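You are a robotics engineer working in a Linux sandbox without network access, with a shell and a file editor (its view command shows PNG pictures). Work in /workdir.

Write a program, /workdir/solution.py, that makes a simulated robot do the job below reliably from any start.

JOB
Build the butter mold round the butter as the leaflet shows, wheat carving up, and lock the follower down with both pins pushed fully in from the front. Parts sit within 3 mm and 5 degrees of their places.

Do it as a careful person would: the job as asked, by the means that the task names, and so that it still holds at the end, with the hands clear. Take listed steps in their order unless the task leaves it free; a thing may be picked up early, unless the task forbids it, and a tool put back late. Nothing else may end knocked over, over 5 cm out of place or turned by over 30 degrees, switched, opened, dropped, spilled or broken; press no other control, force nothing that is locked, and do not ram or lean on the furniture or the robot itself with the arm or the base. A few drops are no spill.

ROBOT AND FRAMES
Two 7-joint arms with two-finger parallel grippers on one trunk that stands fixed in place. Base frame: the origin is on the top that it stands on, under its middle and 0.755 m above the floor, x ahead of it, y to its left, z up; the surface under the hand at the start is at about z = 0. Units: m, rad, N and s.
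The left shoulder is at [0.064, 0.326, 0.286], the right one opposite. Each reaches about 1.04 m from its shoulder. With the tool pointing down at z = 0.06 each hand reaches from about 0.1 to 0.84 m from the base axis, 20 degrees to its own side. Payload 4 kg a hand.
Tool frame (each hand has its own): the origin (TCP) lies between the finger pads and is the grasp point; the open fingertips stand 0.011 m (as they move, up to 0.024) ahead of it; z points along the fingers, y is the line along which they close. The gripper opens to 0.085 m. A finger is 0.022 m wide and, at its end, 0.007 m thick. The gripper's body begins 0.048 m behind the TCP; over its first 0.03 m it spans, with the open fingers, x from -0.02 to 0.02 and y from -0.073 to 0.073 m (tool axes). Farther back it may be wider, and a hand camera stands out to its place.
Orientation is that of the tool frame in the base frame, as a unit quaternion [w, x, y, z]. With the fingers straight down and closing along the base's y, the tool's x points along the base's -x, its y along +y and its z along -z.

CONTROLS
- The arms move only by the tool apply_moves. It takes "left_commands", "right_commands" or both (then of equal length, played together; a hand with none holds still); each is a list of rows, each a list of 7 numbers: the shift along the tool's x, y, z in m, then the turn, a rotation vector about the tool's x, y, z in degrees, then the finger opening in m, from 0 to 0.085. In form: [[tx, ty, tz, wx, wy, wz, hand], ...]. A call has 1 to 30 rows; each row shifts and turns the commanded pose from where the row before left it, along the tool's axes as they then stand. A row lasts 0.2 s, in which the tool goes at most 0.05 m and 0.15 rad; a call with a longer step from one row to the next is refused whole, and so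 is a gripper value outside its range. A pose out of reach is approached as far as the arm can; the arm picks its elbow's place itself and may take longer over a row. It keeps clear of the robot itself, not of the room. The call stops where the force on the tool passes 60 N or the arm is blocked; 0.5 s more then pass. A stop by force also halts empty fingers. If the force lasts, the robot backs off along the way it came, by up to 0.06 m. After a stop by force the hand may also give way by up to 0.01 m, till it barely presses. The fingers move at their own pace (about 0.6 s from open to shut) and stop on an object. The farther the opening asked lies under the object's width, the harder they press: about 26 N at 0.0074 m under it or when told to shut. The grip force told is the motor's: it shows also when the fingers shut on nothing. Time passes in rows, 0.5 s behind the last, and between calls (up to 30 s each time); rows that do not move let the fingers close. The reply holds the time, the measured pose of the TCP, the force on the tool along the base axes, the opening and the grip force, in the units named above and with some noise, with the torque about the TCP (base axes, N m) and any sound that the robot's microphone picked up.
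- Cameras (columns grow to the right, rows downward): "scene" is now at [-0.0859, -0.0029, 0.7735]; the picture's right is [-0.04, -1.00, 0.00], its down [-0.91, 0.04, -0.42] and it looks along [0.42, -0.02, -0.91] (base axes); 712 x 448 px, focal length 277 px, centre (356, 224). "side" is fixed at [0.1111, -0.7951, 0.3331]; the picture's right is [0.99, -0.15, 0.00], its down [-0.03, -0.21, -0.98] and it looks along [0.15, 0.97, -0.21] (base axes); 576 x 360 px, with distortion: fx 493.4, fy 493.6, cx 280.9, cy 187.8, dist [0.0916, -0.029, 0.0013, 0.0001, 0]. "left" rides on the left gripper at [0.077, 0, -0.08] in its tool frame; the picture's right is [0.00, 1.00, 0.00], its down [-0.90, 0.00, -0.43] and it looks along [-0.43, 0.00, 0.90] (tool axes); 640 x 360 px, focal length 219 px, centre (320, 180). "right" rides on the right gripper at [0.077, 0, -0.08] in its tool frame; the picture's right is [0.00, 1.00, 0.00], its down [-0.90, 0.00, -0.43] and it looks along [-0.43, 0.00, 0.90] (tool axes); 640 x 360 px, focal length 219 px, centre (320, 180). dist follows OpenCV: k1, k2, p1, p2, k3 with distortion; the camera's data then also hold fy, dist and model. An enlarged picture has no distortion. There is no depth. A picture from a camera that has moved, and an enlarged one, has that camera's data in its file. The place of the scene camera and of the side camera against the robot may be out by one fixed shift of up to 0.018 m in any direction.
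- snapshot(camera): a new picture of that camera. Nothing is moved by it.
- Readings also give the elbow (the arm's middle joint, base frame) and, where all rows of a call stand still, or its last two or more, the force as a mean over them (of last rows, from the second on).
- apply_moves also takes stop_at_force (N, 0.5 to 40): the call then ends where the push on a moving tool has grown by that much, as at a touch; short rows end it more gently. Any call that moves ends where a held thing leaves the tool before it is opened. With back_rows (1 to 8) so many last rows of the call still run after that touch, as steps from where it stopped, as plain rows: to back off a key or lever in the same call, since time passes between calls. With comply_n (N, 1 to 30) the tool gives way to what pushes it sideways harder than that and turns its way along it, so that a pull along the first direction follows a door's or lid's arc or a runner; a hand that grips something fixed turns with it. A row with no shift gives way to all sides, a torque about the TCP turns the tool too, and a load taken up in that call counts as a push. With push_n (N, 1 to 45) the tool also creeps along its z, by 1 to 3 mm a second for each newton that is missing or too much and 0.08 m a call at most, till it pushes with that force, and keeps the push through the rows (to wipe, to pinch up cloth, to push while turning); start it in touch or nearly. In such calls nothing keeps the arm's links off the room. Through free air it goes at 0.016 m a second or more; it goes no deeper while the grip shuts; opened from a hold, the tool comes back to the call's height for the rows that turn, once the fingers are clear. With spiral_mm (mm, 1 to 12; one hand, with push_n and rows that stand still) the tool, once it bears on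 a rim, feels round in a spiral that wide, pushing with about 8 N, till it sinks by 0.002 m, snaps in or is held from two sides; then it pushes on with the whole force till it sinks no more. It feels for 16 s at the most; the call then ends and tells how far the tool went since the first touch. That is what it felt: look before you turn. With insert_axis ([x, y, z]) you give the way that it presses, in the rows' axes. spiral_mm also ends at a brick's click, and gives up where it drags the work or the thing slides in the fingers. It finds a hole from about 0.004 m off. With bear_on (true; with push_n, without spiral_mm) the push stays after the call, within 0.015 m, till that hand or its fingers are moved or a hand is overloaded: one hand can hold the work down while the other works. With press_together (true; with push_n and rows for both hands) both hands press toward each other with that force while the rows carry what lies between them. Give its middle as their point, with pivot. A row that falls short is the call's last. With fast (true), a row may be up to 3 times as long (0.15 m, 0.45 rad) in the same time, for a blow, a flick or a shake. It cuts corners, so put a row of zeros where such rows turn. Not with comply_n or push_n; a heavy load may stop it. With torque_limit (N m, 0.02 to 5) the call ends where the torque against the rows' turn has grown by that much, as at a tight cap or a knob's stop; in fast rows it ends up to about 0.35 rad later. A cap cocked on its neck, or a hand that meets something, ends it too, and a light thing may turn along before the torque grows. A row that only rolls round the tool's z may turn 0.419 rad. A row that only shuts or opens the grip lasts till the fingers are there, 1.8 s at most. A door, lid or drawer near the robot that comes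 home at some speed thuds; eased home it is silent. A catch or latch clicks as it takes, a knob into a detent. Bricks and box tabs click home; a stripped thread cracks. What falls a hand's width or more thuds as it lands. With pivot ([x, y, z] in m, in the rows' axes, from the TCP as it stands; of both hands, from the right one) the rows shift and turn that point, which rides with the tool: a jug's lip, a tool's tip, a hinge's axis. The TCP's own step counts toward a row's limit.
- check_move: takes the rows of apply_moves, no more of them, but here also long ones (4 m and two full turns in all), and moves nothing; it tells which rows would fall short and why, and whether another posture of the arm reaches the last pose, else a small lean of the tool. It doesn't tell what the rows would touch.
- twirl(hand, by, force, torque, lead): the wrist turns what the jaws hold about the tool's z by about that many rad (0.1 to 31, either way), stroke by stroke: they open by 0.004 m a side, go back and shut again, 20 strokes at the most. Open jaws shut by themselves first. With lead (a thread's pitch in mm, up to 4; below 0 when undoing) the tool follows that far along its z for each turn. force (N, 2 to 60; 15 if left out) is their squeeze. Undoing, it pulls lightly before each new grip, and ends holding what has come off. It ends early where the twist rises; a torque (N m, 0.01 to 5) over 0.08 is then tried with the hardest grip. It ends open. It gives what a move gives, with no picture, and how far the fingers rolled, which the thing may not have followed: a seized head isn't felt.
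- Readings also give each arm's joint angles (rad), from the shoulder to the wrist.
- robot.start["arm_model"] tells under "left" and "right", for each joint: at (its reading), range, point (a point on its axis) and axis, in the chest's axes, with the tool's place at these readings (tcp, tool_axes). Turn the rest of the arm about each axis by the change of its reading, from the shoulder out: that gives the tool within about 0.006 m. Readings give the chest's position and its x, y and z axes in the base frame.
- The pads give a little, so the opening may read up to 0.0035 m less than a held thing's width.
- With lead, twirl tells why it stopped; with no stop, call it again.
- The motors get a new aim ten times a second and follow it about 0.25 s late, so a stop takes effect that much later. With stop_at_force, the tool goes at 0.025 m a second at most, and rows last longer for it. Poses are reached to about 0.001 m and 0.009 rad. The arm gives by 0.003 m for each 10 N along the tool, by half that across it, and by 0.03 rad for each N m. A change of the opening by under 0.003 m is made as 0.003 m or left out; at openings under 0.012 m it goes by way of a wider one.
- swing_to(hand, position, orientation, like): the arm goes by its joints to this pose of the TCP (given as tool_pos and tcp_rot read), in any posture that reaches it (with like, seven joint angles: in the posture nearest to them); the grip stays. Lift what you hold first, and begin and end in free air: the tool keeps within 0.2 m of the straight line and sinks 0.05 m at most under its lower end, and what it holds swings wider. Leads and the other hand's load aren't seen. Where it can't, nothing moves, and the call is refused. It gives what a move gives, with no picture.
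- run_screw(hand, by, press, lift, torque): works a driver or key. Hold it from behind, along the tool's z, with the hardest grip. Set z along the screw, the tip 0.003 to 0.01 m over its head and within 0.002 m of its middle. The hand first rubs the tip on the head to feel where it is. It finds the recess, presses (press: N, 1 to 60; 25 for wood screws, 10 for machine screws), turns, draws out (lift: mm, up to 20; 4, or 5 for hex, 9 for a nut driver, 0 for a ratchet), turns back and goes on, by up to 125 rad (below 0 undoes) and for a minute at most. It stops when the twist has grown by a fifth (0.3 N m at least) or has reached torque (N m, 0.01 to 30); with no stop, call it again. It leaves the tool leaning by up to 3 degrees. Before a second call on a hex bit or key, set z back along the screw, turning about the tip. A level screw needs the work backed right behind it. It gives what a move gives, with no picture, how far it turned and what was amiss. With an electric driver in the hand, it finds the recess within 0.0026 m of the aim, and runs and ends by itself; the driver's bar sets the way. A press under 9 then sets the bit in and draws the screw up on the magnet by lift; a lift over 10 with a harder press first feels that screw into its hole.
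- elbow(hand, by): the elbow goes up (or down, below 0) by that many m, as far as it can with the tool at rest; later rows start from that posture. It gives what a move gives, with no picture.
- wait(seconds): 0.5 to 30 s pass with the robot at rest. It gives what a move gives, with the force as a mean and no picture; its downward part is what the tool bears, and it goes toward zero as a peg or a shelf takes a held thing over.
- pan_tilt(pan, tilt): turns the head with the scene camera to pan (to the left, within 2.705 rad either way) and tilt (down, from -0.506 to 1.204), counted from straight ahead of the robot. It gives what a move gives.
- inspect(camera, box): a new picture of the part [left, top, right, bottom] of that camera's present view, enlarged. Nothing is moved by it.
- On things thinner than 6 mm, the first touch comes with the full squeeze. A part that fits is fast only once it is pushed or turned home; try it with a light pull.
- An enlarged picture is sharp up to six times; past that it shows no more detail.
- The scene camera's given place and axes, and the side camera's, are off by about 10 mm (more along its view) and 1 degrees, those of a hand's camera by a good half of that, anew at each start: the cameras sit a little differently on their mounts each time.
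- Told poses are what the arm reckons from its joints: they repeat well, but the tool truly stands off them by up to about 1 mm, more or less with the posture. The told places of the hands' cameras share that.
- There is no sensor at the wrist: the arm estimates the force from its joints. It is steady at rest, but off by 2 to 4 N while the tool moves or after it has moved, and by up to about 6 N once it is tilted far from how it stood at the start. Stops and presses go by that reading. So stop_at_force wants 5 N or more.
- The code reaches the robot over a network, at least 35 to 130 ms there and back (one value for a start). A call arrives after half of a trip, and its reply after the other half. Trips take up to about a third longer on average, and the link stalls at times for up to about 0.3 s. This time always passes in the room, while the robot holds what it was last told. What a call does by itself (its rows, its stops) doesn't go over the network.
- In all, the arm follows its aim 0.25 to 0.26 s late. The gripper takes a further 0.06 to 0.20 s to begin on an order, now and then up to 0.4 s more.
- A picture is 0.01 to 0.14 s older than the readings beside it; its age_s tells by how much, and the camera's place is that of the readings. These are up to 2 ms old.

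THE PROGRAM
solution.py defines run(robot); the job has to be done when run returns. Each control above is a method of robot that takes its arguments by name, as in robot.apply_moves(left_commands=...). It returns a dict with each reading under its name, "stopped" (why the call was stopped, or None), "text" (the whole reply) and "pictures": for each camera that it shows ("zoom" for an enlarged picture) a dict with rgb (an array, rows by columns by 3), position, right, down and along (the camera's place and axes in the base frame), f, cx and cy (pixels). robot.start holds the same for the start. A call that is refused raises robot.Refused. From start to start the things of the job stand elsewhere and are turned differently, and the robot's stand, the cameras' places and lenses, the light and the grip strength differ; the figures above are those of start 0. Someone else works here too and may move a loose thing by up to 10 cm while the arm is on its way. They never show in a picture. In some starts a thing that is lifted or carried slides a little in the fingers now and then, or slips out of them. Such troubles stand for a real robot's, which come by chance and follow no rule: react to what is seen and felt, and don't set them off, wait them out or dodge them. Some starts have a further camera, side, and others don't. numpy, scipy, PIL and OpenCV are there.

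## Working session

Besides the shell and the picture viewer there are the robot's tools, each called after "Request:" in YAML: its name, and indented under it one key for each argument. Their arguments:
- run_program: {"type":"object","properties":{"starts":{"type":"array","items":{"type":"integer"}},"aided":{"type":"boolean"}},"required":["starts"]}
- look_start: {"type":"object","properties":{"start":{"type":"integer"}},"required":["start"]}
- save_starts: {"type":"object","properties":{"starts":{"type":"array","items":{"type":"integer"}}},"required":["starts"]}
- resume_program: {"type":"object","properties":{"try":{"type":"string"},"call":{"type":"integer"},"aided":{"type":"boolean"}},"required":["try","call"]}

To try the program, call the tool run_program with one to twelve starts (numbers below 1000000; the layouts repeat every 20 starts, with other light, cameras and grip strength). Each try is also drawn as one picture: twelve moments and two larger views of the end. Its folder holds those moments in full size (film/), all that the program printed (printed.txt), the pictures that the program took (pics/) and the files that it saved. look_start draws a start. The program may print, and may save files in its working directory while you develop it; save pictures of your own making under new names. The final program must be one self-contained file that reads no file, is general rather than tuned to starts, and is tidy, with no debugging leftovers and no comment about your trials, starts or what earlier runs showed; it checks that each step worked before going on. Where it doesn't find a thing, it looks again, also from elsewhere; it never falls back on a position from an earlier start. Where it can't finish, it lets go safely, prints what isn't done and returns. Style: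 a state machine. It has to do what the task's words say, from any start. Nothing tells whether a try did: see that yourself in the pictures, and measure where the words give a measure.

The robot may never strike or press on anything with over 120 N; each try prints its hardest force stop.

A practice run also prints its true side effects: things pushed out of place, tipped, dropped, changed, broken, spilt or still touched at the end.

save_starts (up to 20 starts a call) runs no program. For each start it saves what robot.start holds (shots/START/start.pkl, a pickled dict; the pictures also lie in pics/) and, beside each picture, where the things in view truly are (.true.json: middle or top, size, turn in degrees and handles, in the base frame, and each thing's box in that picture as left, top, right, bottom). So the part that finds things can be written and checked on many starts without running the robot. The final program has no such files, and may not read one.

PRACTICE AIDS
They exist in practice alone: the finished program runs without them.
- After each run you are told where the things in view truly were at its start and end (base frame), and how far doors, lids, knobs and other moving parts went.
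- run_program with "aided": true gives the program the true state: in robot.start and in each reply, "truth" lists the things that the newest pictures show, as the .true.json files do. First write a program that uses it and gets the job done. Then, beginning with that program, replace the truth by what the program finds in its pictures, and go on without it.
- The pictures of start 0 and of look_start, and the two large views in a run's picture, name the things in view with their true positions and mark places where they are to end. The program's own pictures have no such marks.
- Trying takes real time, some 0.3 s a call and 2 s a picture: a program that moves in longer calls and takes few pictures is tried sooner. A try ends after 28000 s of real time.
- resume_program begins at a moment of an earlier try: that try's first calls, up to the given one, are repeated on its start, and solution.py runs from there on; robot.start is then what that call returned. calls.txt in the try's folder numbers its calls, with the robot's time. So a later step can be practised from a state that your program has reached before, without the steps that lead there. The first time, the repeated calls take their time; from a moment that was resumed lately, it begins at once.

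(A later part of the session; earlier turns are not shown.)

View /tmp/s810.png

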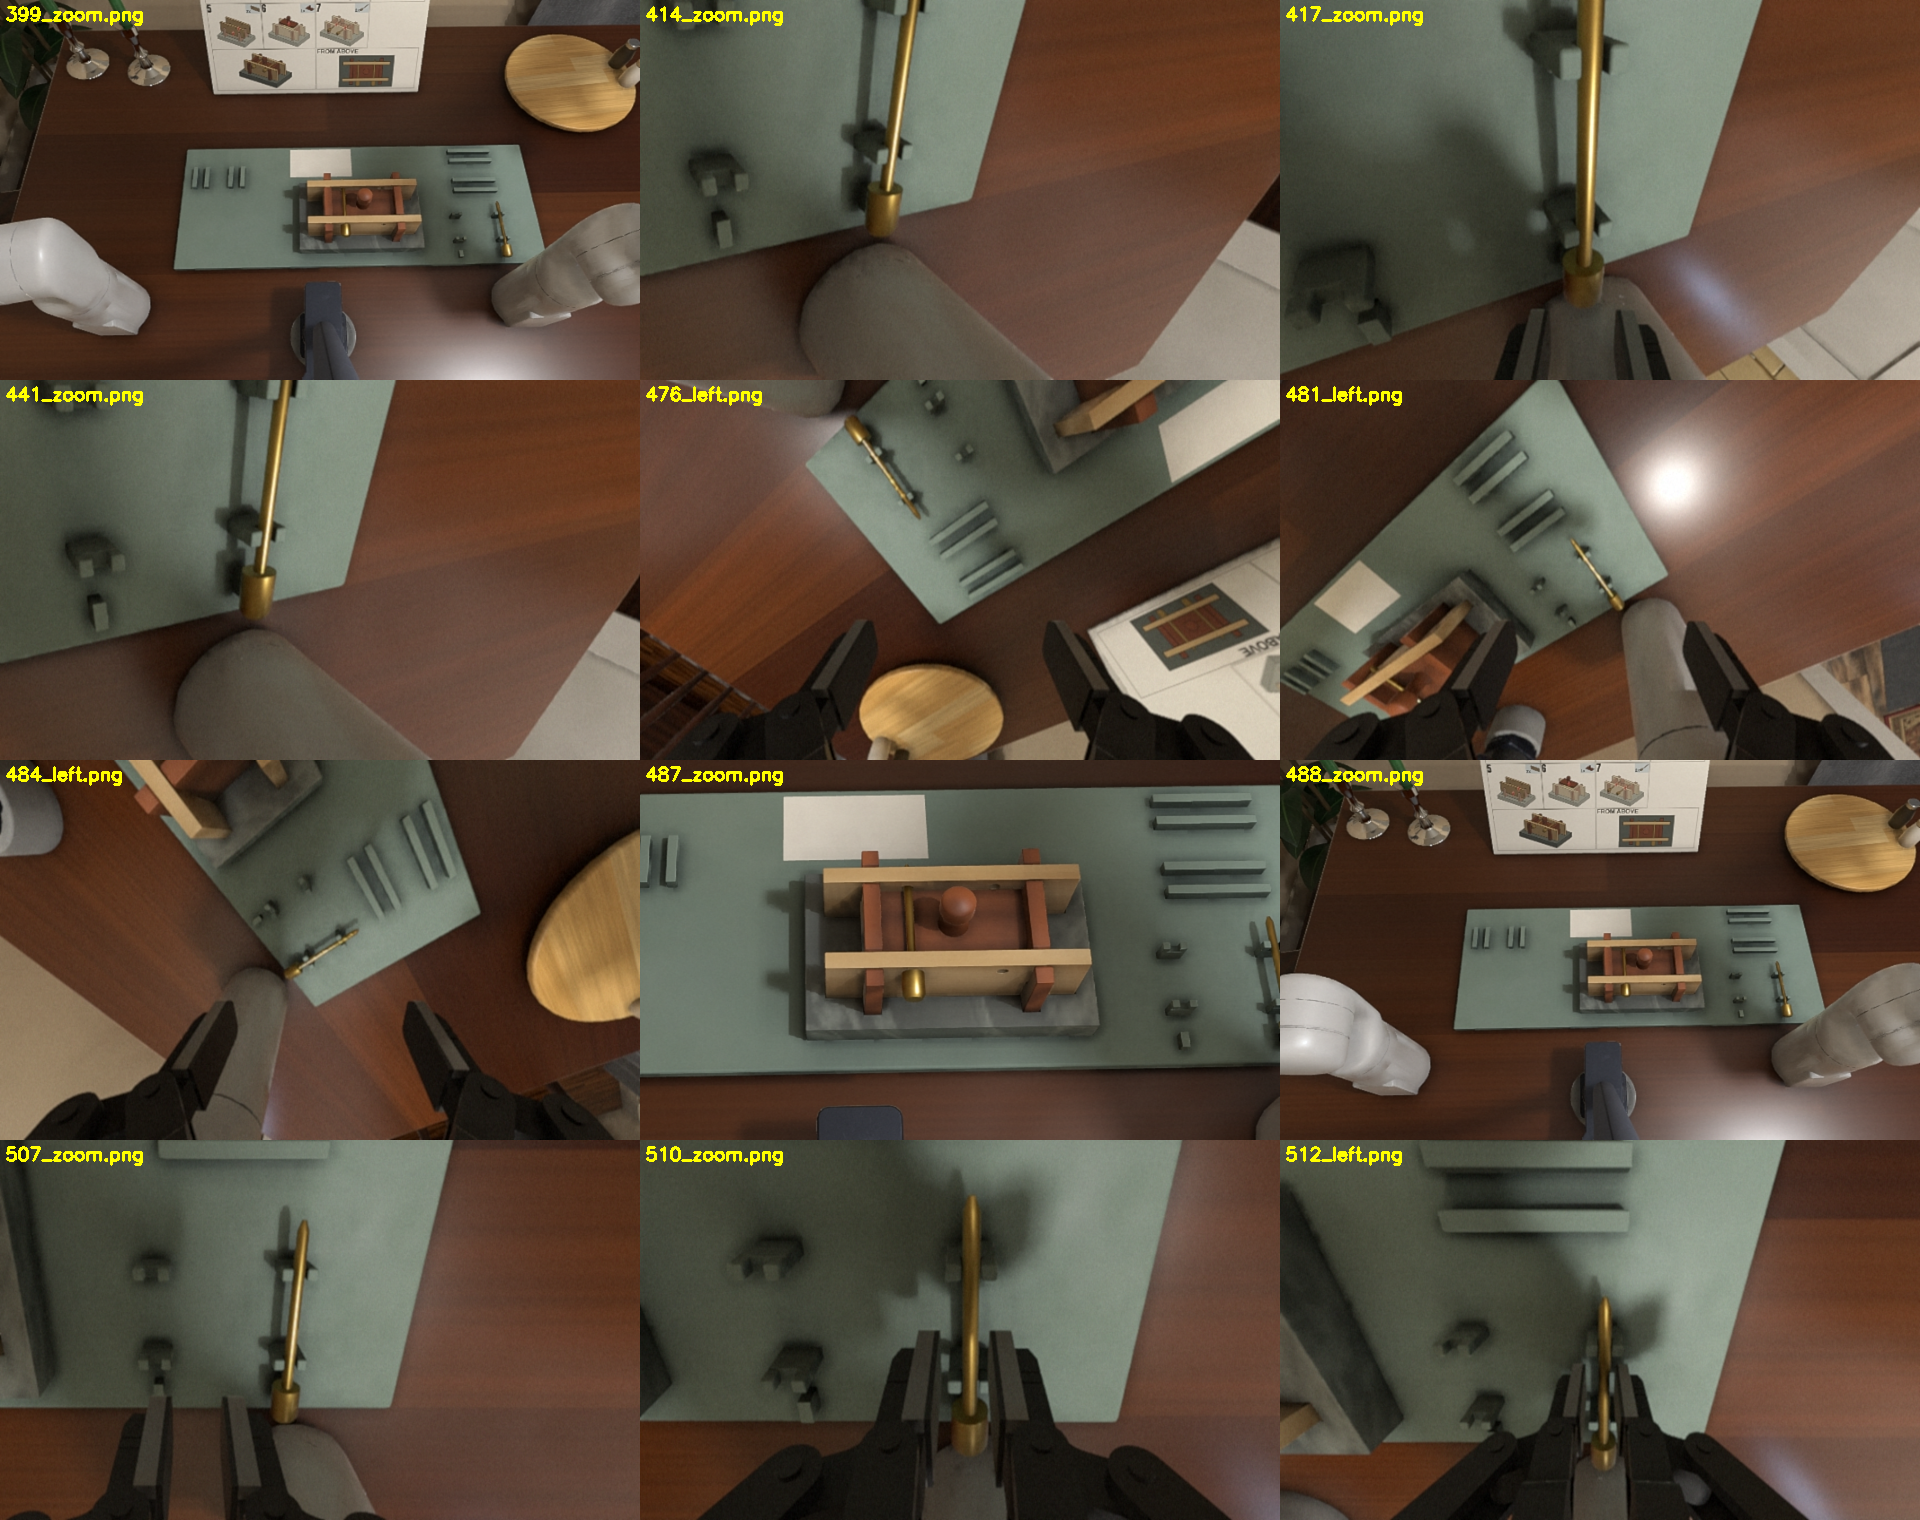

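Request:
run_program:
  starts: [812,813,814,815,816,817,818,819,830,831,850,853]

```text
start 812: the program ran to its end; ended at 660 s after 375 calls; force stops 0; side effects: none; picture: runs/062_start812/film.png
truly, at the start (base frame, m): carved wheat block middle [0.174, 0.244, 0.018], turned -158.0 degrees; short end wall middle [0.355, 0.315, 0.046], turned 0.0 degrees; long side wall middle [0.33, -0.185, 0.046], turned -90.0 degrees; locking pin middle [0.236, -0.14, 0.03], turned -90.0 degrees; short end wall middle [0.355, 0.25, 0.046], turned 0.0 degrees; long side wall middle [0.395, -0.185, 0.046], turned -90.0 degrees; locking pin middle [0.236, -0.215, 0.03], turned -90.0 degrees; worked butter middle [0.388, 0.095, 0.023], turned -90.0 degrees; follower middle [0.3, 0.185, 0.039], turned 0.0 degrees; dinner candle middle [0.661, 0.455, 0.238], turned 100.0 degrees; butter making board middle [0.3, 0.03, 0.017], turned -90.0 degrees; soapstone slab middle [0.265, 0.03, 0.028], turned -90.0 degrees; candlestick middle [0.661, 0.454, 0.07], turned -84.0 degrees; dinner candle middle [0.703, 0.579, 0.238], turned 91.0 degrees; leaflet middle [0.665, 0.1, 0.133], turned -90.0 degrees
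truly, at the end (base frame, m): carved wheat block middle [0.265, 0.03, 0.044], turned -90.0 degrees; short end wall middle [0.266, 0.087, 0.064], turned 0.0 degrees; long side wall middle [0.299, 0.031, 0.064], turned -90.0 degrees; locking pin middle [0.259, 0.061, 0.086], turned -90.0 degrees; short end wall middle [0.266, -0.027, 0.064], turned 0.0 degrees; long side wall middle [0.231, 0.03, 0.064], turned -90.0 degrees; locking pin middle [0.259, -0.001, 0.086], turned -90.0 degrees; worked butter middle [0.264, 0.03, 0.061], turned -90.0 degrees; follower middle [0.265, 0.03, 0.099], turned -90.0 degrees; dinner candle middle [0.661, 0.455, 0.238], turned 100.0 degrees; dinner candle middle [0.703, 0.579, 0.238], turned 91.0 degrees; salt shaker middle [0.595, -0.628, 0.06], turned -101.0 degrees
truly, parts that move: serving turntable turns from 0 (shut) to 360 (open) degrees: -0 at the start, -0 to -0 on the way, -0 at the end
The mold is built and both pins are in.

start 813: the program ran to its end; ended at 3695 s after 915 calls; force stops 0; side effects: none; picture: runs/062_start813/film.png
truly, at the start (base frame, m): carved wheat block middle [0.205, 0.154, 0.018], turned 159.0 degrees; short end wall middle [0.355, 0.165, 0.046], turned 0.0 degrees; long side wall middle [0.33, -0.335, 0.046], turned -90.0 degrees; locking pin middle [0.236, -0.29, 0.03], turned -90.0 degrees; short end wall middle [0.355, 0.1, 0.046], turned 0.0 degrees; long side wall middle [0.395, -0.335, 0.046], turned -90.0 degrees; locking pin middle [0.236, -0.365, 0.03], turned -90.0 degrees; worked butter middle [0.387, -0.119, 0.023], turned 75.0 degrees; follower middle [0.3, 0.035, 0.039], turned 0.0 degrees; dinner candle middle [0.655, 0.255, 0.238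], turned 105.0 degrees; leaflet middle [0.665, -0.05, 0.133], turned -90.0 degrees; serving turntable middle [0.615, -0.673, 0.022], turned to -0.0 degrees (shut 0.0, open 360.0); butter making board middle [0.3, -0.12, 0.017], turned -90.0 degrees; soapstone slab middle [0.265, -0.12, 0.028], turned -90.0 degrees; candlestick middle [0.656, 0.254, 0.07], turned -79.0 degrees; dinner candle middle [0.651, 0.431, 0.238], turned 104.0 degrees
truly, at the end (base frame, m): carved wheat block middle [0.265, -0.12, 0.044], turned 90.0 degrees; short end wall middle [0.266, -0.063, 0.064], turned 0.0 degrees; long side wall middle [0.299, -0.12, 0.064], turned -90.0 degrees; locking pin middle [0.26, -0.09, 0.086], turned -90.0 degrees; short end wall middle [0.266, -0.177, 0.064], turned 0.0 degrees; long side wall middle [0.232, -0.12, 0.064], turned -90.0 degrees; locking pin middle [0.218, -0.166, 0.089], turned -71.0 degrees; worked butter middle [0.264, -0.12, 0.061], turned 90.0 degrees; follower middle [0.266, -0.12, 0.099], turned -90.0 degrees; dinner candle middle [0.651, 0.431, 0.238], turned 104.0 degrees; dinner candle middle [0.655, 0.255, 0.238], turned 105.0 degrees
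truly, parts that move: serving turntable turns from 0 (shut) to 360 (open) degrees: -0 at the start, -0 to -0 on the way, -0 at the end
Stopped: the right pin could not be found or put in. Not done: the right pin

start 814: the program ran to its end; ended at 521 s after 258 calls; force stops 0; side effects: none; picture: runs/062_start814/film.png
truly, at the start (base frame, m): carved wheat block middle [0.212, 0.256, 0.018], turned -140.0 degrees; short end wall middle [0.355, 0.265, 0.046], turned 0.0 degrees; long side wall middle [0.33, -0.235, 0.046], turned -90.0 degrees; locking pin middle [0.236, -0.19, 0.03], turned -90.0 degrees; short end wall middle [0.355, 0.2, 0.046], turned 0.0 degrees; long side wall middle [0.395, -0.235, 0.046], turned -90.0 degrees; locking pin middle [0.236, -0.265, 0.03], turned -90.0 degrees; worked butter middle [0.388, 0.045, 0.023], turned -90.0 degrees; follower middle [0.3, 0.135, 0.039], turned 0.0 degrees; dinner candle middle [0.645, 0.343, 0.238], turned 105.0 degrees; leaflet middle [0.665, 0.05, 0.133], turned -90.0 degrees; candlestick middle [0.646, 0.342, 0.07], turned -79.0 degrees; soapstone slab middle [0.265, -0.02, 0.028], turned -90.0 degrees; butter making board middle [0.3, -0.02, 0.017], turned -90.0 degrees; dinner candle middle [0.699, 0.518, 0.238], turned 102.0 degrees
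truly, at the end (base frame, m): carved wheat block middle [0.265, -0.02, 0.044], turned -90.0 degrees; short end wall middle [0.266, 0.037, 0.064], turned 0.0 degrees; long side wall middle [0.33, -0.235, 0.046], turned -90.0 degrees; locking pin middle [0.236, -0.19, 0.03], turned -90.0 degrees; short end wall middle [0.265, -0.077, 0.064], turned 0.0 degrees; long side wall middle [0.395, -0.235, 0.046], turned -90.0 degrees; locking pin middle [0.236, -0.265, 0.03], turned -90.0 degrees; worked butter middle [0.37, -0.013, 0.023], turned -92.0 degrees; follower middle [0.3, 0.135, 0.039], turned 0.0 degrees; dinner candle middle [0.645, 0.343, 0.238], turned 105.0 degrees; dinner candle middle [0.699, 0.518, 0.238], turned 102.0 degrees; salt shaker middle [0.567, -0.682, 0.06], turned -116.0 degrees
Stopped: the butter could not be found or put in. Not done: the butter, the back wall, the front wall, the follower, the left pin, the right pin

start 815: the program ran to its end; ended at 711 s after 425 calls; force stops 0; side effects: none; picture: runs/062_start815/film.png
truly, at the start (base frame, m): carved wheat block middle [0.169, 0.215, 0.017], turned -129.0 degrees; short end wall middle [0.355, 0.315, 0.046], turned 0.0 degrees; long side wall middle [0.33, -0.185, 0.046], turned -90.0 degrees; locking pin middle [0.236, -0.14, 0.03], turned -90.0 degrees; short end wall middle [0.355, 0.25, 0.046], turned 0.0 degrees; long side wall middle [0.395, -0.185, 0.046], turned -90.0 degrees; locking pin middle [0.236, -0.215, 0.03], turned -90.0 degrees; worked butter middle [0.388, 0.095, 0.023], turned -90.0 degrees; follower middle [0.3, 0.185, 0.039], turned 0.0 degrees; dinner candle middle [0.655, 0.387, 0.238], turned 110.0 degrees; leaflet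 middle [0.665, 0.1, 0.133], turned -90.0 degrees; butter making board middle [0.3, 0.03, 0.017], turned -90.0 degrees; soapstone slab middle [0.265, 0.03, 0.028], turned -90.0 degrees; candlestick middle [0.656, 0.386, 0.07], turned -74.0 degrees
truly, at the end (base frame, m): carved wheat block middle [0.265, 0.03, 0.044], turned -90.0 degrees; short end wall middle [0.266, 0.087, 0.064], turned 0.0 degrees; long side wall middle [0.299, 0.03, 0.064], turned -90.0 degrees; locking pin middle [0.259, 0.061, 0.086], turned -90.0 degrees; short end wall middle [0.265, -0.027, 0.064], turned 0.0 degrees; long side wall middle [0.231, 0.03, 0.064], turned -90.0 degrees; locking pin middle [0.259, -0.002, 0.086], turned -90.0 degrees; worked butter middle [0.265, 0.031, 0.061], turned -91.0 degrees; follower middle [0.265, 0.03, 0.099], turned 90.0 degrees; dinner candle middle [0.655, 0.387, 0.238], turned 110.0 degrees; salt shaker middle [0.561, -0.527, 0.06], turned -125.0 degrees; pepper shaker middle [0.603, -0.556, 0.06], turned -125.0 degrees; dinner candle middle [0.694, 0.58, 0.238], turned 86.0 degrees
truly, parts that move: serving turntable turns from 0 (shut) to 360 (open) degrees: -0 at the start, -0 to -0 on the way, -0 at the end
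The mold is built and both pins are in.

start 816: the program ran to its end; ended at 749 s after 441 calls; force stops 0; side effects: none; picture: runs/062_start816/film.png
truly, at the start (base frame, m): carved wheat block middle [0.206, 0.233, 0.018], turned -113.0 degrees; short end wall middle [0.355, 0.215, 0.046], turned 0.0 degrees; long side wall middle [0.33, -0.285, 0.046], turned -90.0 degrees; locking pin middle [0.236, -0.24, 0.03], turned -90.0 degrees; short end wall middle [0.355, 0.15, 0.046], turned 0.0 degrees; long side wall middle [0.395, -0.285, 0.046], turned -90.0 degrees; locking pin middle [0.236, -0.315, 0.03], turned -90.0 degrees; worked butter middle [0.402, 0.041, 0.023], turned -85.0 degrees; follower middle [0.3, 0.085, 0.039], turned 0.0 degrees; soapstone slab middle [0.265, -0.07, 0.028], turned -90.0 degrees; butter making board middle [0.3, -0.07, 0.017], turned -90.0 degrees; leaflet middle [0.665, 0.0, 0.133], turned -90.0 degrees; dinner candle middle [0.652, 0.357, 0.238], turned 84.0 degrees
truly, at the end (base frame, m): carved wheat block middle [0.265, -0.07, 0.044], turned -90.0 degrees; short end wall middle [0.266, -0.013, 0.064], turned 0.0 degrees; long side wall middle [0.299, -0.071, 0.064], turned -90.0 degrees; locking pin middle [0.259, -0.04, 0.086], turned -90.0 degrees; short end wall middle [0.266, -0.127, 0.064], turned 0.0 degrees; long side wall middle [0.231, -0.071, 0.064], turned -90.0 degrees; locking pin middle [0.259, -0.102, 0.086], turned -90.0 degrees; worked butter middle [0.265, -0.07, 0.061], turned -90.0 degrees; follower middle [0.266, -0.07, 0.099], turned 90.0 degrees; dinner candle middle [0.652, 0.357, 0.238], turned 84.0 degrees; dinner candle middle [0.697, 0.474, 0.238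], turned 100.0 degrees
truly, parts that move: serving turntable turns from 0 (shut) to 360 (open) degrees: -0 at the start, -0 to -0 on the way, -0 at the end
The mold is built and both pins are in.

start 817: the program ran to its end; ended at 689 s after 420 calls; force stops 0; side effects: none; picture: runs/062_start817/film.png
truly, at the start (base frame, m): carved wheat block middle [0.207, 0.237, 0.018], turned 59.0 degrees; short end wall middle [0.355, 0.215, 0.046], turned 0.0 degrees; long side wall middle [0.33, -0.285, 0.046], turned -90.0 degrees; locking pin middle [0.236, -0.24, 0.03], turned -90.0 degrees; short end wall middle [0.355, 0.15, 0.046], turned 0.0 degrees; long side wall middle [0.395, -0.285, 0.046], turned -90.0 degrees; locking pin middle [0.236, -0.315, 0.03], turned -90.0 degrees; worked butter middle [0.38, -0.043, 0.023], turned 82.0 degrees; follower middle [0.3, 0.085, 0.039], turned 0.0 degrees; leaflet middle [0.665, 0.0, 0.133], turned -90.0 degrees; butter making board middle [0.3, -0.07, 0.017], turned -90.0 degrees; soapstone slab middle [0.265, -0.07, 0.028], turned -90.0 degrees; dinner candle middle [0.674, 0.329, 0.238], turned 101.0 degrees
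truly, at the end (base frame, m): carved wheat block middle [0.265, -0.07, 0.044], turned 90.0 degrees; short end wall middle [0.266, -0.013, 0.064], turned 0.0 degrees; long side wall middle [0.299, -0.07, 0.064], turned -90.0 degrees; locking pin middle [0.259, -0.04, 0.086], turned -90.0 degrees; short end wall middle [0.266, -0.127, 0.064], turned 0.0 degrees; long side wall middle [0.231, -0.07, 0.064], turned -90.0 degrees; locking pin middle [0.259, -0.101, 0.086], turned -90.0 degrees; worked butter middle [0.266, -0.07, 0.061], turned 90.0 degrees; follower middle [0.266, -0.07, 0.099], turned 90.0 degrees; dinner candle middle [0.68, 0.473, 0.238], turned 95.0 degrees; dinner candle middle [0.674, 0.329, 0.238], turned 101.0 degrees
truly, parts that move: serving turntable turns from 0 (shut) to 360 (open) degrees: -0 at the start, -0 to -0 on the way, -0 at the end
The mold is built and both pins are in.

start 818: the program ran to its end; ended at 777 s after 448 calls; force stops 0; side effects: none; picture: runs/062_start818/film.png
truly, at the start (base frame, m): carved wheat block middle [0.173, 0.254, 0.018], turned -132.0 degrees; short end wall middle [0.305, 0.265, 0.046], turned 0.0 degrees; long side wall middle [0.28, -0.235, 0.046], turned -90.0 degrees; locking pin middle [0.186, -0.19, 0.03], turned -90.0 degrees; short end wall middle [0.305, 0.2, 0.046], turned 0.0 degrees; long side wall middle [0.345, -0.235, 0.046], turned -90.0 degrees; locking pin middle [0.186, -0.265, 0.03], turned -90.0 degrees; worked butter middle [0.352, 0.009, 0.023], turned 102.0 degrees; follower middle [0.25, 0.135, 0.039], turned 0.0 degrees; leaflet middle [0.615, 0.05, 0.133], turned -90.0 degrees; dinner candle middle [0.625, 0.379, 0.238], turned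 93.0 degrees; butter making board middle [0.25, -0.02, 0.017], turned -90.0 degrees; soapstone slab middle [0.215, -0.02, 0.028], turned -90.0 degrees; candlestick middle [0.625, 0.378, 0.07], turned -91.0 degrees; dinner candle middle [0.618, 0.515, 0.238], turned 92.0 degrees
truly, at the end (base frame, m): carved wheat block middle [0.215, -0.02, 0.044], turned -90.0 degrees; short end wall middle [0.216, 0.036, 0.064], turned 0.0 degrees; long side wall middle [0.249, -0.021, 0.064], turned -90.0 degrees; locking pin middle [0.209, 0.009, 0.086], turned -90.0 degrees; short end wall middle [0.216, -0.078, 0.064], turned 0.0 degrees; long side wall middle [0.181, -0.021, 0.064], turned -90.0 degrees; locking pin middle [0.209, -0.052, 0.086], turned -90.0 degrees; worked butter middle [0.215, -0.021, 0.061], turned 90.0 degrees; follower middle [0.216, -0.021, 0.099], turned 90.0 degrees; dinner candle middle [0.618, 0.515, 0.238], turned 92.0 degrees; dinner candle middle [0.625, 0.379, 0.238], turned 93.0 degrees; salt shaker middle [0.53, -0.687, 0.06], turned -101.0 degrees; serving turntable middle [0.574, -0.587, 0.022], turned to -0.0 degrees (shut 0.0, open 360.0); candlestick middle [0.618, 0.513, 0.07], turned -92.0 degrees
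truly, parts that move: serving turntable turns from 0 (shut) to 360 (open) degrees: -0 at the start, -0 to -0 on the way, -0 at the end
The mold is built and both pins are in.

start 819: the program ran to its end; ended at 739 s after 446 calls; force stops 0; side effects: none; picture: runs/062_start819/film.png
truly, at the start (base frame, m): carved wheat block middle [0.18, 0.289, 0.018], turned 28.0 degrees; short end wall middle [0.305, 0.265, 0.046], turned 0.0 degrees; long side wall middle [0.28, -0.235, 0.046], turned -90.0 degrees; locking pin middle [0.186, -0.19, 0.03], turned -90.0 degrees; short end wall middle [0.305, 0.2, 0.046], turned 0.0 degrees; long side wall middle [0.345, -0.235, 0.046], turned -90.0 degrees; locking pin middle [0.186, -0.265, 0.03], turned -90.0 degrees; worked butter middle [0.338, 0.045, 0.023], turned -90.0 degrees; follower middle [0.25, 0.135, 0.039], turned 0.0 degrees; dinner candle middle [0.635, 0.397, 0.238], turned 77.0 degrees; leaflet middle [0.615, 0.05, 0.133], turned -90.0 degrees; soapstone slab middle [0.215, -0.02, 0.028], turned -90.0 degrees; butter making board middle [0.25, -0.02, 0.017], turned -90.0 degrees; candlestick middle [0.635, 0.396, 0.07], turned -108.0 degrees; dinner candle middle [0.641, 0.53, 0.238], turned 102.0 degrees
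truly, at the end (base frame, m): carved wheat block middle [0.215, -0.02, 0.044], turned 90.0 degrees; short end wall middle [0.215, 0.037, 0.064], turned 0.0 degrees; long side wall middle [0.249, -0.02, 0.064], turned -90.0 degrees; locking pin middle [0.209, 0.011, 0.086], turned -90.0 degrees; short end wall middle [0.215, -0.077, 0.064], turned 0.0 degrees; long side wall middle [0.181, -0.02, 0.064], turned -90.0 degrees; locking pin middle [0.209, -0.051, 0.086], turned -90.0 degrees; worked butter middle [0.215, -0.02, 0.061], turned -90.0 degrees; follower middle [0.215, -0.02, 0.099], turned 90.0 degrees; dinner candle middle [0.635, 0.397, 0.238], turned 77.0 degrees; dinner candle middle [0.641, 0.53, 0.238], turned 102.0 degrees; salt shaker middle [0.521, -0.569, 0.06], turned -96.0 degrees; pepper shaker middle [0.572, -0.574, 0.06], turned -96.0 degrees; serving turntable middle [0.557, -0.465, 0.022], turned to -0.0 degrees (shut 0.0, open 360.0)
truly, parts that move: serving turntable turns from 0 (shut) to 360 (open) degrees: -0 at the start, -0 to -0 on the way, -0 at the end
The mold is built and both pins are in.

start 830: the program ran to its end; ended at 655 s after 388 calls; force stops 0; side effects: none; picture: runs/062_start830/film.png
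truly, at the start (base frame, m): carved wheat block middle [0.173, 0.215, 0.018], turned -104.0 degrees; short end wall middle [0.305, 0.215, 0.046], turned 0.0 degrees; long side wall middle [0.28, -0.285, 0.046], turned -90.0 degrees; locking pin middle [0.186, -0.24, 0.03], turned -90.0 degrees; short end wall middle [0.305, 0.15, 0.046], turned 0.0 degrees; long side wall middle [0.345, -0.285, 0.046], turned -90.0 degrees; locking pin middle [0.186, -0.315, 0.03], turned -90.0 degrees; worked butter middle [0.338, -0.005, 0.023], turned -90.0 degrees; follower middle [0.25, 0.085, 0.039], turned 0.0 degrees; leaflet middle [0.615, 0.0, 0.133], turned -90.0 degrees; dinner candle middle [0.589, 0.354, 0.238], turned 76.0 degrees; butter making board middle [0.25, -0.07, 0.017], turned -90.0 degrees; soapstone slab middle [0.215, -0.07, 0.028], turned -90.0 degrees; candlestick middle [0.589, 0.353, 0.07], turned -108.0 degrees; serving turntable middle [0.528, -0.52, 0.022], turned to -0.0 degrees (shut 0.0, open 360.0); dinner candle middle [0.609, 0.486, 0.238], turned 101.0 degrees
truly, at the end (base frame, m): carved wheat block middle [0.215, -0.07, 0.044], turned -90.0 degrees; short end wall middle [0.216, -0.013, 0.064], turned 0.0 degrees; long side wall middle [0.249, -0.07, 0.064], turned -90.0 degrees; locking pin middle [0.209, -0.039, 0.086], turned -90.0 degrees; short end wall middle [0.216, -0.127, 0.064], turned 0.0 degrees; long side wall middle [0.181, -0.07, 0.064], turned -90.0 degrees; locking pin middle [0.209, -0.102, 0.086], turned -90.0 degrees; worked butter middle [0.216, -0.07, 0.061], turned -90.0 degrees; follower middle [0.216, -0.069, 0.099], turned 90.0 degrees; dinner candle middle [0.609, 0.486, 0.238], turned 101.0 degrees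; dinner candle middle [0.589, 0.354, 0.238], turned 76.0 degrees; salt shaker middle [0.516, -0.629, 0.06], turned -83.0 degrees; serving turntable middle [0.528, -0.52, 0.022], turned to -0.0 degrees (shut 0.0, open 360.0); pepper shaker middle [0.567, -0.623, 0.06], turned -83.0 degrees; candlestick middle [0.609, 0.485, 0.07], turned -83.0 degrees; candlestick middle [0.589, 0.353, 0.07], turned -108.0 degrees
truly, parts that move: serving turntable turns from 0 (shut) to 360 (open) degrees: -0 at the start, -0 to -0 on the way, -0 at the end
The mold is built and both pins are in.

start 831: the program ran to its end; ended at 801 s after 493 calls; force stops 0; side effects: none; picture: runs/062_start831/film.png
truly, at the start (base frame, m): carved wheat block middle [0.153, 0.194, 0.018], turned -70.0 degrees; short end wall middle [0.305, 0.215, 0.046], turned 0.0 degrees; long side wall middle [0.28, -0.285, 0.046], turned -90.0 degrees; locking pin middle [0.186, -0.24, 0.03], turned -90.0 degrees; short end wall middle [0.305, 0.15, 0.046], turned 0.0 degrees; long side wall middle [0.345, -0.285, 0.046], turned -90.0 degrees; locking pin middle [0.186, -0.315, 0.03], turned -90.0 degrees; worked butter middle [0.338, -0.005, 0.023], turned -90.0 degrees; follower middle [0.25, 0.085, 0.039], turned 0.0 degrees; leaflet middle [0.615, 0.0, 0.133], turned -90.0 degrees; dinner candle middle [0.616, 0.328, 0.238], turned 73.0 degrees; butter making board middle [0.25, -0.07, 0.017], turned -90.0 degrees; candlestick middle [0.616, 0.327, 0.07], turned -111.0 degrees; soapstone slab middle [0.215, -0.07, 0.028], turned -90.0 degrees; dinner candle middle [0.58, 0.472, 0.238], turned 100.0 degrees
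truly, at the end (base frame, m): carved wheat block middle [0.215, -0.07, 0.044], turned -90.0 degrees; short end wall middle [0.216, -0.013, 0.064], turned 0.0 degrees; long side wall middle [0.249, -0.071, 0.064], turned -90.0 degrees; locking pin middle [0.209, -0.04, 0.086], turned -90.0 degrees; short end wall middle [0.216, -0.127, 0.064], turned 0.0 degrees; long side wall middle [0.181, -0.071, 0.064], turned -90.0 degrees; locking pin middle [0.209, -0.102, 0.086], turned -90.0 degrees; worked butter middle [0.216, -0.071, 0.061], turned -90.0 degrees; follower middle [0.216, -0.071, 0.099], turned 90.0 degrees; dinner candle middle [0.58, 0.472, 0.238], turned 100.0 degrees; dinner candle middle [0.616, 0.328, 0.238], turned 73.0 degrees; candlestick middle [0.58, 0.471, 0.07], turned -84.0 degrees; salt shaker middle [0.554, -0.641, 0.06], turned -95.0 degrees; serving turntable middle [0.589, -0.537, 0.022], turned to -0.0 degrees (shut 0.0, open 360.0); pepper shaker middle [0.605, -0.646, 0.06], turned -95.0 degrees
truly, parts that move: serving turntable turns from 0 (shut) to 360 (open) degrees: -0 at the start, -0 to -0 on the way, -0 at the end
the wheat block slipped out of the fingers; looking for it
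The mold is built and both pins are in.

start 850: the program ran to its end; ended at 841 s after 508 calls; force stops 0; side effects: none; picture: runs/062_start850/film.png
truly, at the start (base frame, m): carved wheat block middle [0.173, 0.215, 0.018], turned -104.0 degrees; short end wall middle [0.305, 0.215, 0.046], turned 0.0 degrees; long side wall middle [0.28, -0.285, 0.046], turned -90.0 degrees; locking pin middle [0.186, -0.24, 0.03], turned -90.0 degrees; short end wall middle [0.305, 0.15, 0.046], turned 0.0 degrees; long side wall middle [0.345, -0.285, 0.046], turned -90.0 degrees; locking pin middle [0.186, -0.315, 0.03], turned -90.0 degrees; worked butter middle [0.338, -0.005, 0.023], turned -90.0 degrees; follower middle [0.25, 0.085, 0.039], turned 0.0 degrees; dinner candle middle [0.589, 0.354, 0.238], turned 76.0 degrees; leaflet middle [0.615, 0.0, 0.133], turned -90.0 degrees; soapstone slab middle [0.215, -0.07, 0.028], turned -90.0 degrees; butter making board middle [0.25, -0.07, 0.017], turned -90.0 degrees; serving turntable middle [0.528, -0.52, 0.022], turned to -0.0 degrees (shut 0.0, open 360.0)
truly, at the end (base frame, m): carved wheat block middle [0.215, -0.07, 0.044], turned -90.0 degrees; short end wall middle [0.216, -0.013, 0.064], turned 0.0 degrees; long side wall middle [0.249, -0.071, 0.064], turned -90.0 degrees; locking pin middle [0.209, -0.04, 0.086], turned -90.0 degrees; short end wall middle [0.216, -0.127, 0.064], turned 0.0 degrees; long side wall middle [0.181, -0.071, 0.064], turned -90.0 degrees; locking pin middle [0.209, -0.102, 0.086], turned -90.0 degrees; worked butter middle [0.215, -0.07, 0.061], turned -90.0 degrees; follower middle [0.215, -0.071, 0.099], turned 90.0 degrees; dinner candle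 middle [0.589, 0.354, 0.238], turned 76.0 degrees; dinner candle middle [0.609, 0.486, 0.238], turned 101.0 degrees; salt shaker middle [0.516, -0.629, 0.06], turned -83.0 degrees; serving turntable middle [0.528, -0.52, 0.022], turned to -0.0 degrees (shut 0.0, open 360.0); pepper shaker middle [0.567, -0.623, 0.06], turned -83.0 degrees; candlestick middle [0.589, 0.353, 0.07], turned -108.0 degrees; candlestick middle [0.609, 0.485, 0.07], turned -83.0 degrees
truly, parts that move: serving turntable turns from 0 (shut) to 360 (open) degrees: -0 at the start, -0 to -0 on the way, -0 at the end
The mold is built and both pins are in.

start 853: the program ran to its end; ended at 814 s after 463 calls; force stops 0; side effects: none; picture: runs/062_start853/film.png
truly, at the start (base frame, m): carved wheat block middle [0.205, 0.154, 0.018], turned 159.0 degrees; short end wall middle [0.355, 0.165, 0.046], turned 0.0 degrees; long side wall middle [0.33, -0.335, 0.046], turned -90.0 degrees; locking pin middle [0.236, -0.29, 0.03], turned -90.0 degrees; short end wall middle [0.355, 0.1, 0.046], turned 0.0 degrees; long side wall middle [0.395, -0.335, 0.046], turned -90.0 degrees; locking pin middle [0.236, -0.365, 0.03], turned -90.0 degrees; worked butter middle [0.387, -0.119, 0.023], turned 75.0 degrees; follower middle [0.3, 0.035, 0.039], turned 0.0 degrees; leaflet middle [0.665, -0.05, 0.133], turned -90.0 degrees; dinner candle middle [0.655, 0.255, 0.238], turned 105.0 degrees; candlestick middle [0.656, 0.254, 0.07], turned -79.0 degrees; butter making board middle [0.3, -0.12, 0.017], turned -90.0 degrees; soapstone slab middle [0.265, -0.12, 0.028], turned -90.0 degrees; dinner candle middle [0.651, 0.431, 0.238], turned 104.0 degrees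; serving turntable middle [0.615, -0.673, 0.022], turned to -0.0 degrees (shut 0.0, open 360.0)
truly, at the end (base frame, m): carved wheat block middle [0.265, -0.121, 0.044], turned 90.0 degrees; short end wall middle [0.266, -0.063, 0.064], turned 0.0 degrees; long side wall middle [0.299, -0.121, 0.064], turned -90.0 degrees; locking pin middle [0.259, -0.09, 0.086], turned -90.0 degrees; short end wall middle [0.266, -0.177, 0.064], turned 0.0 degrees; long side wall middle [0.231, -0.121, 0.064], turned -90.0 degrees; locking pin middle [0.259, -0.153, 0.086], turned -90.0 degrees; worked butter middle [0.265, -0.12, 0.061], turned 90.0 degrees; follower middle [0.266, -0.121, 0.099], turned 90.0 degrees; dinner candle middle [0.651, 0.431, 0.238], turned 104.0 degrees; dinner candle middle [0.655, 0.255, 0.238], turned 105.0 degrees
truly, parts that move: serving turntable turns from 0 (shut) to 360 (open) degrees: -0 at the start, -0 to -0 on the way, -0 at the end
The mold is built and both pins are in.
```

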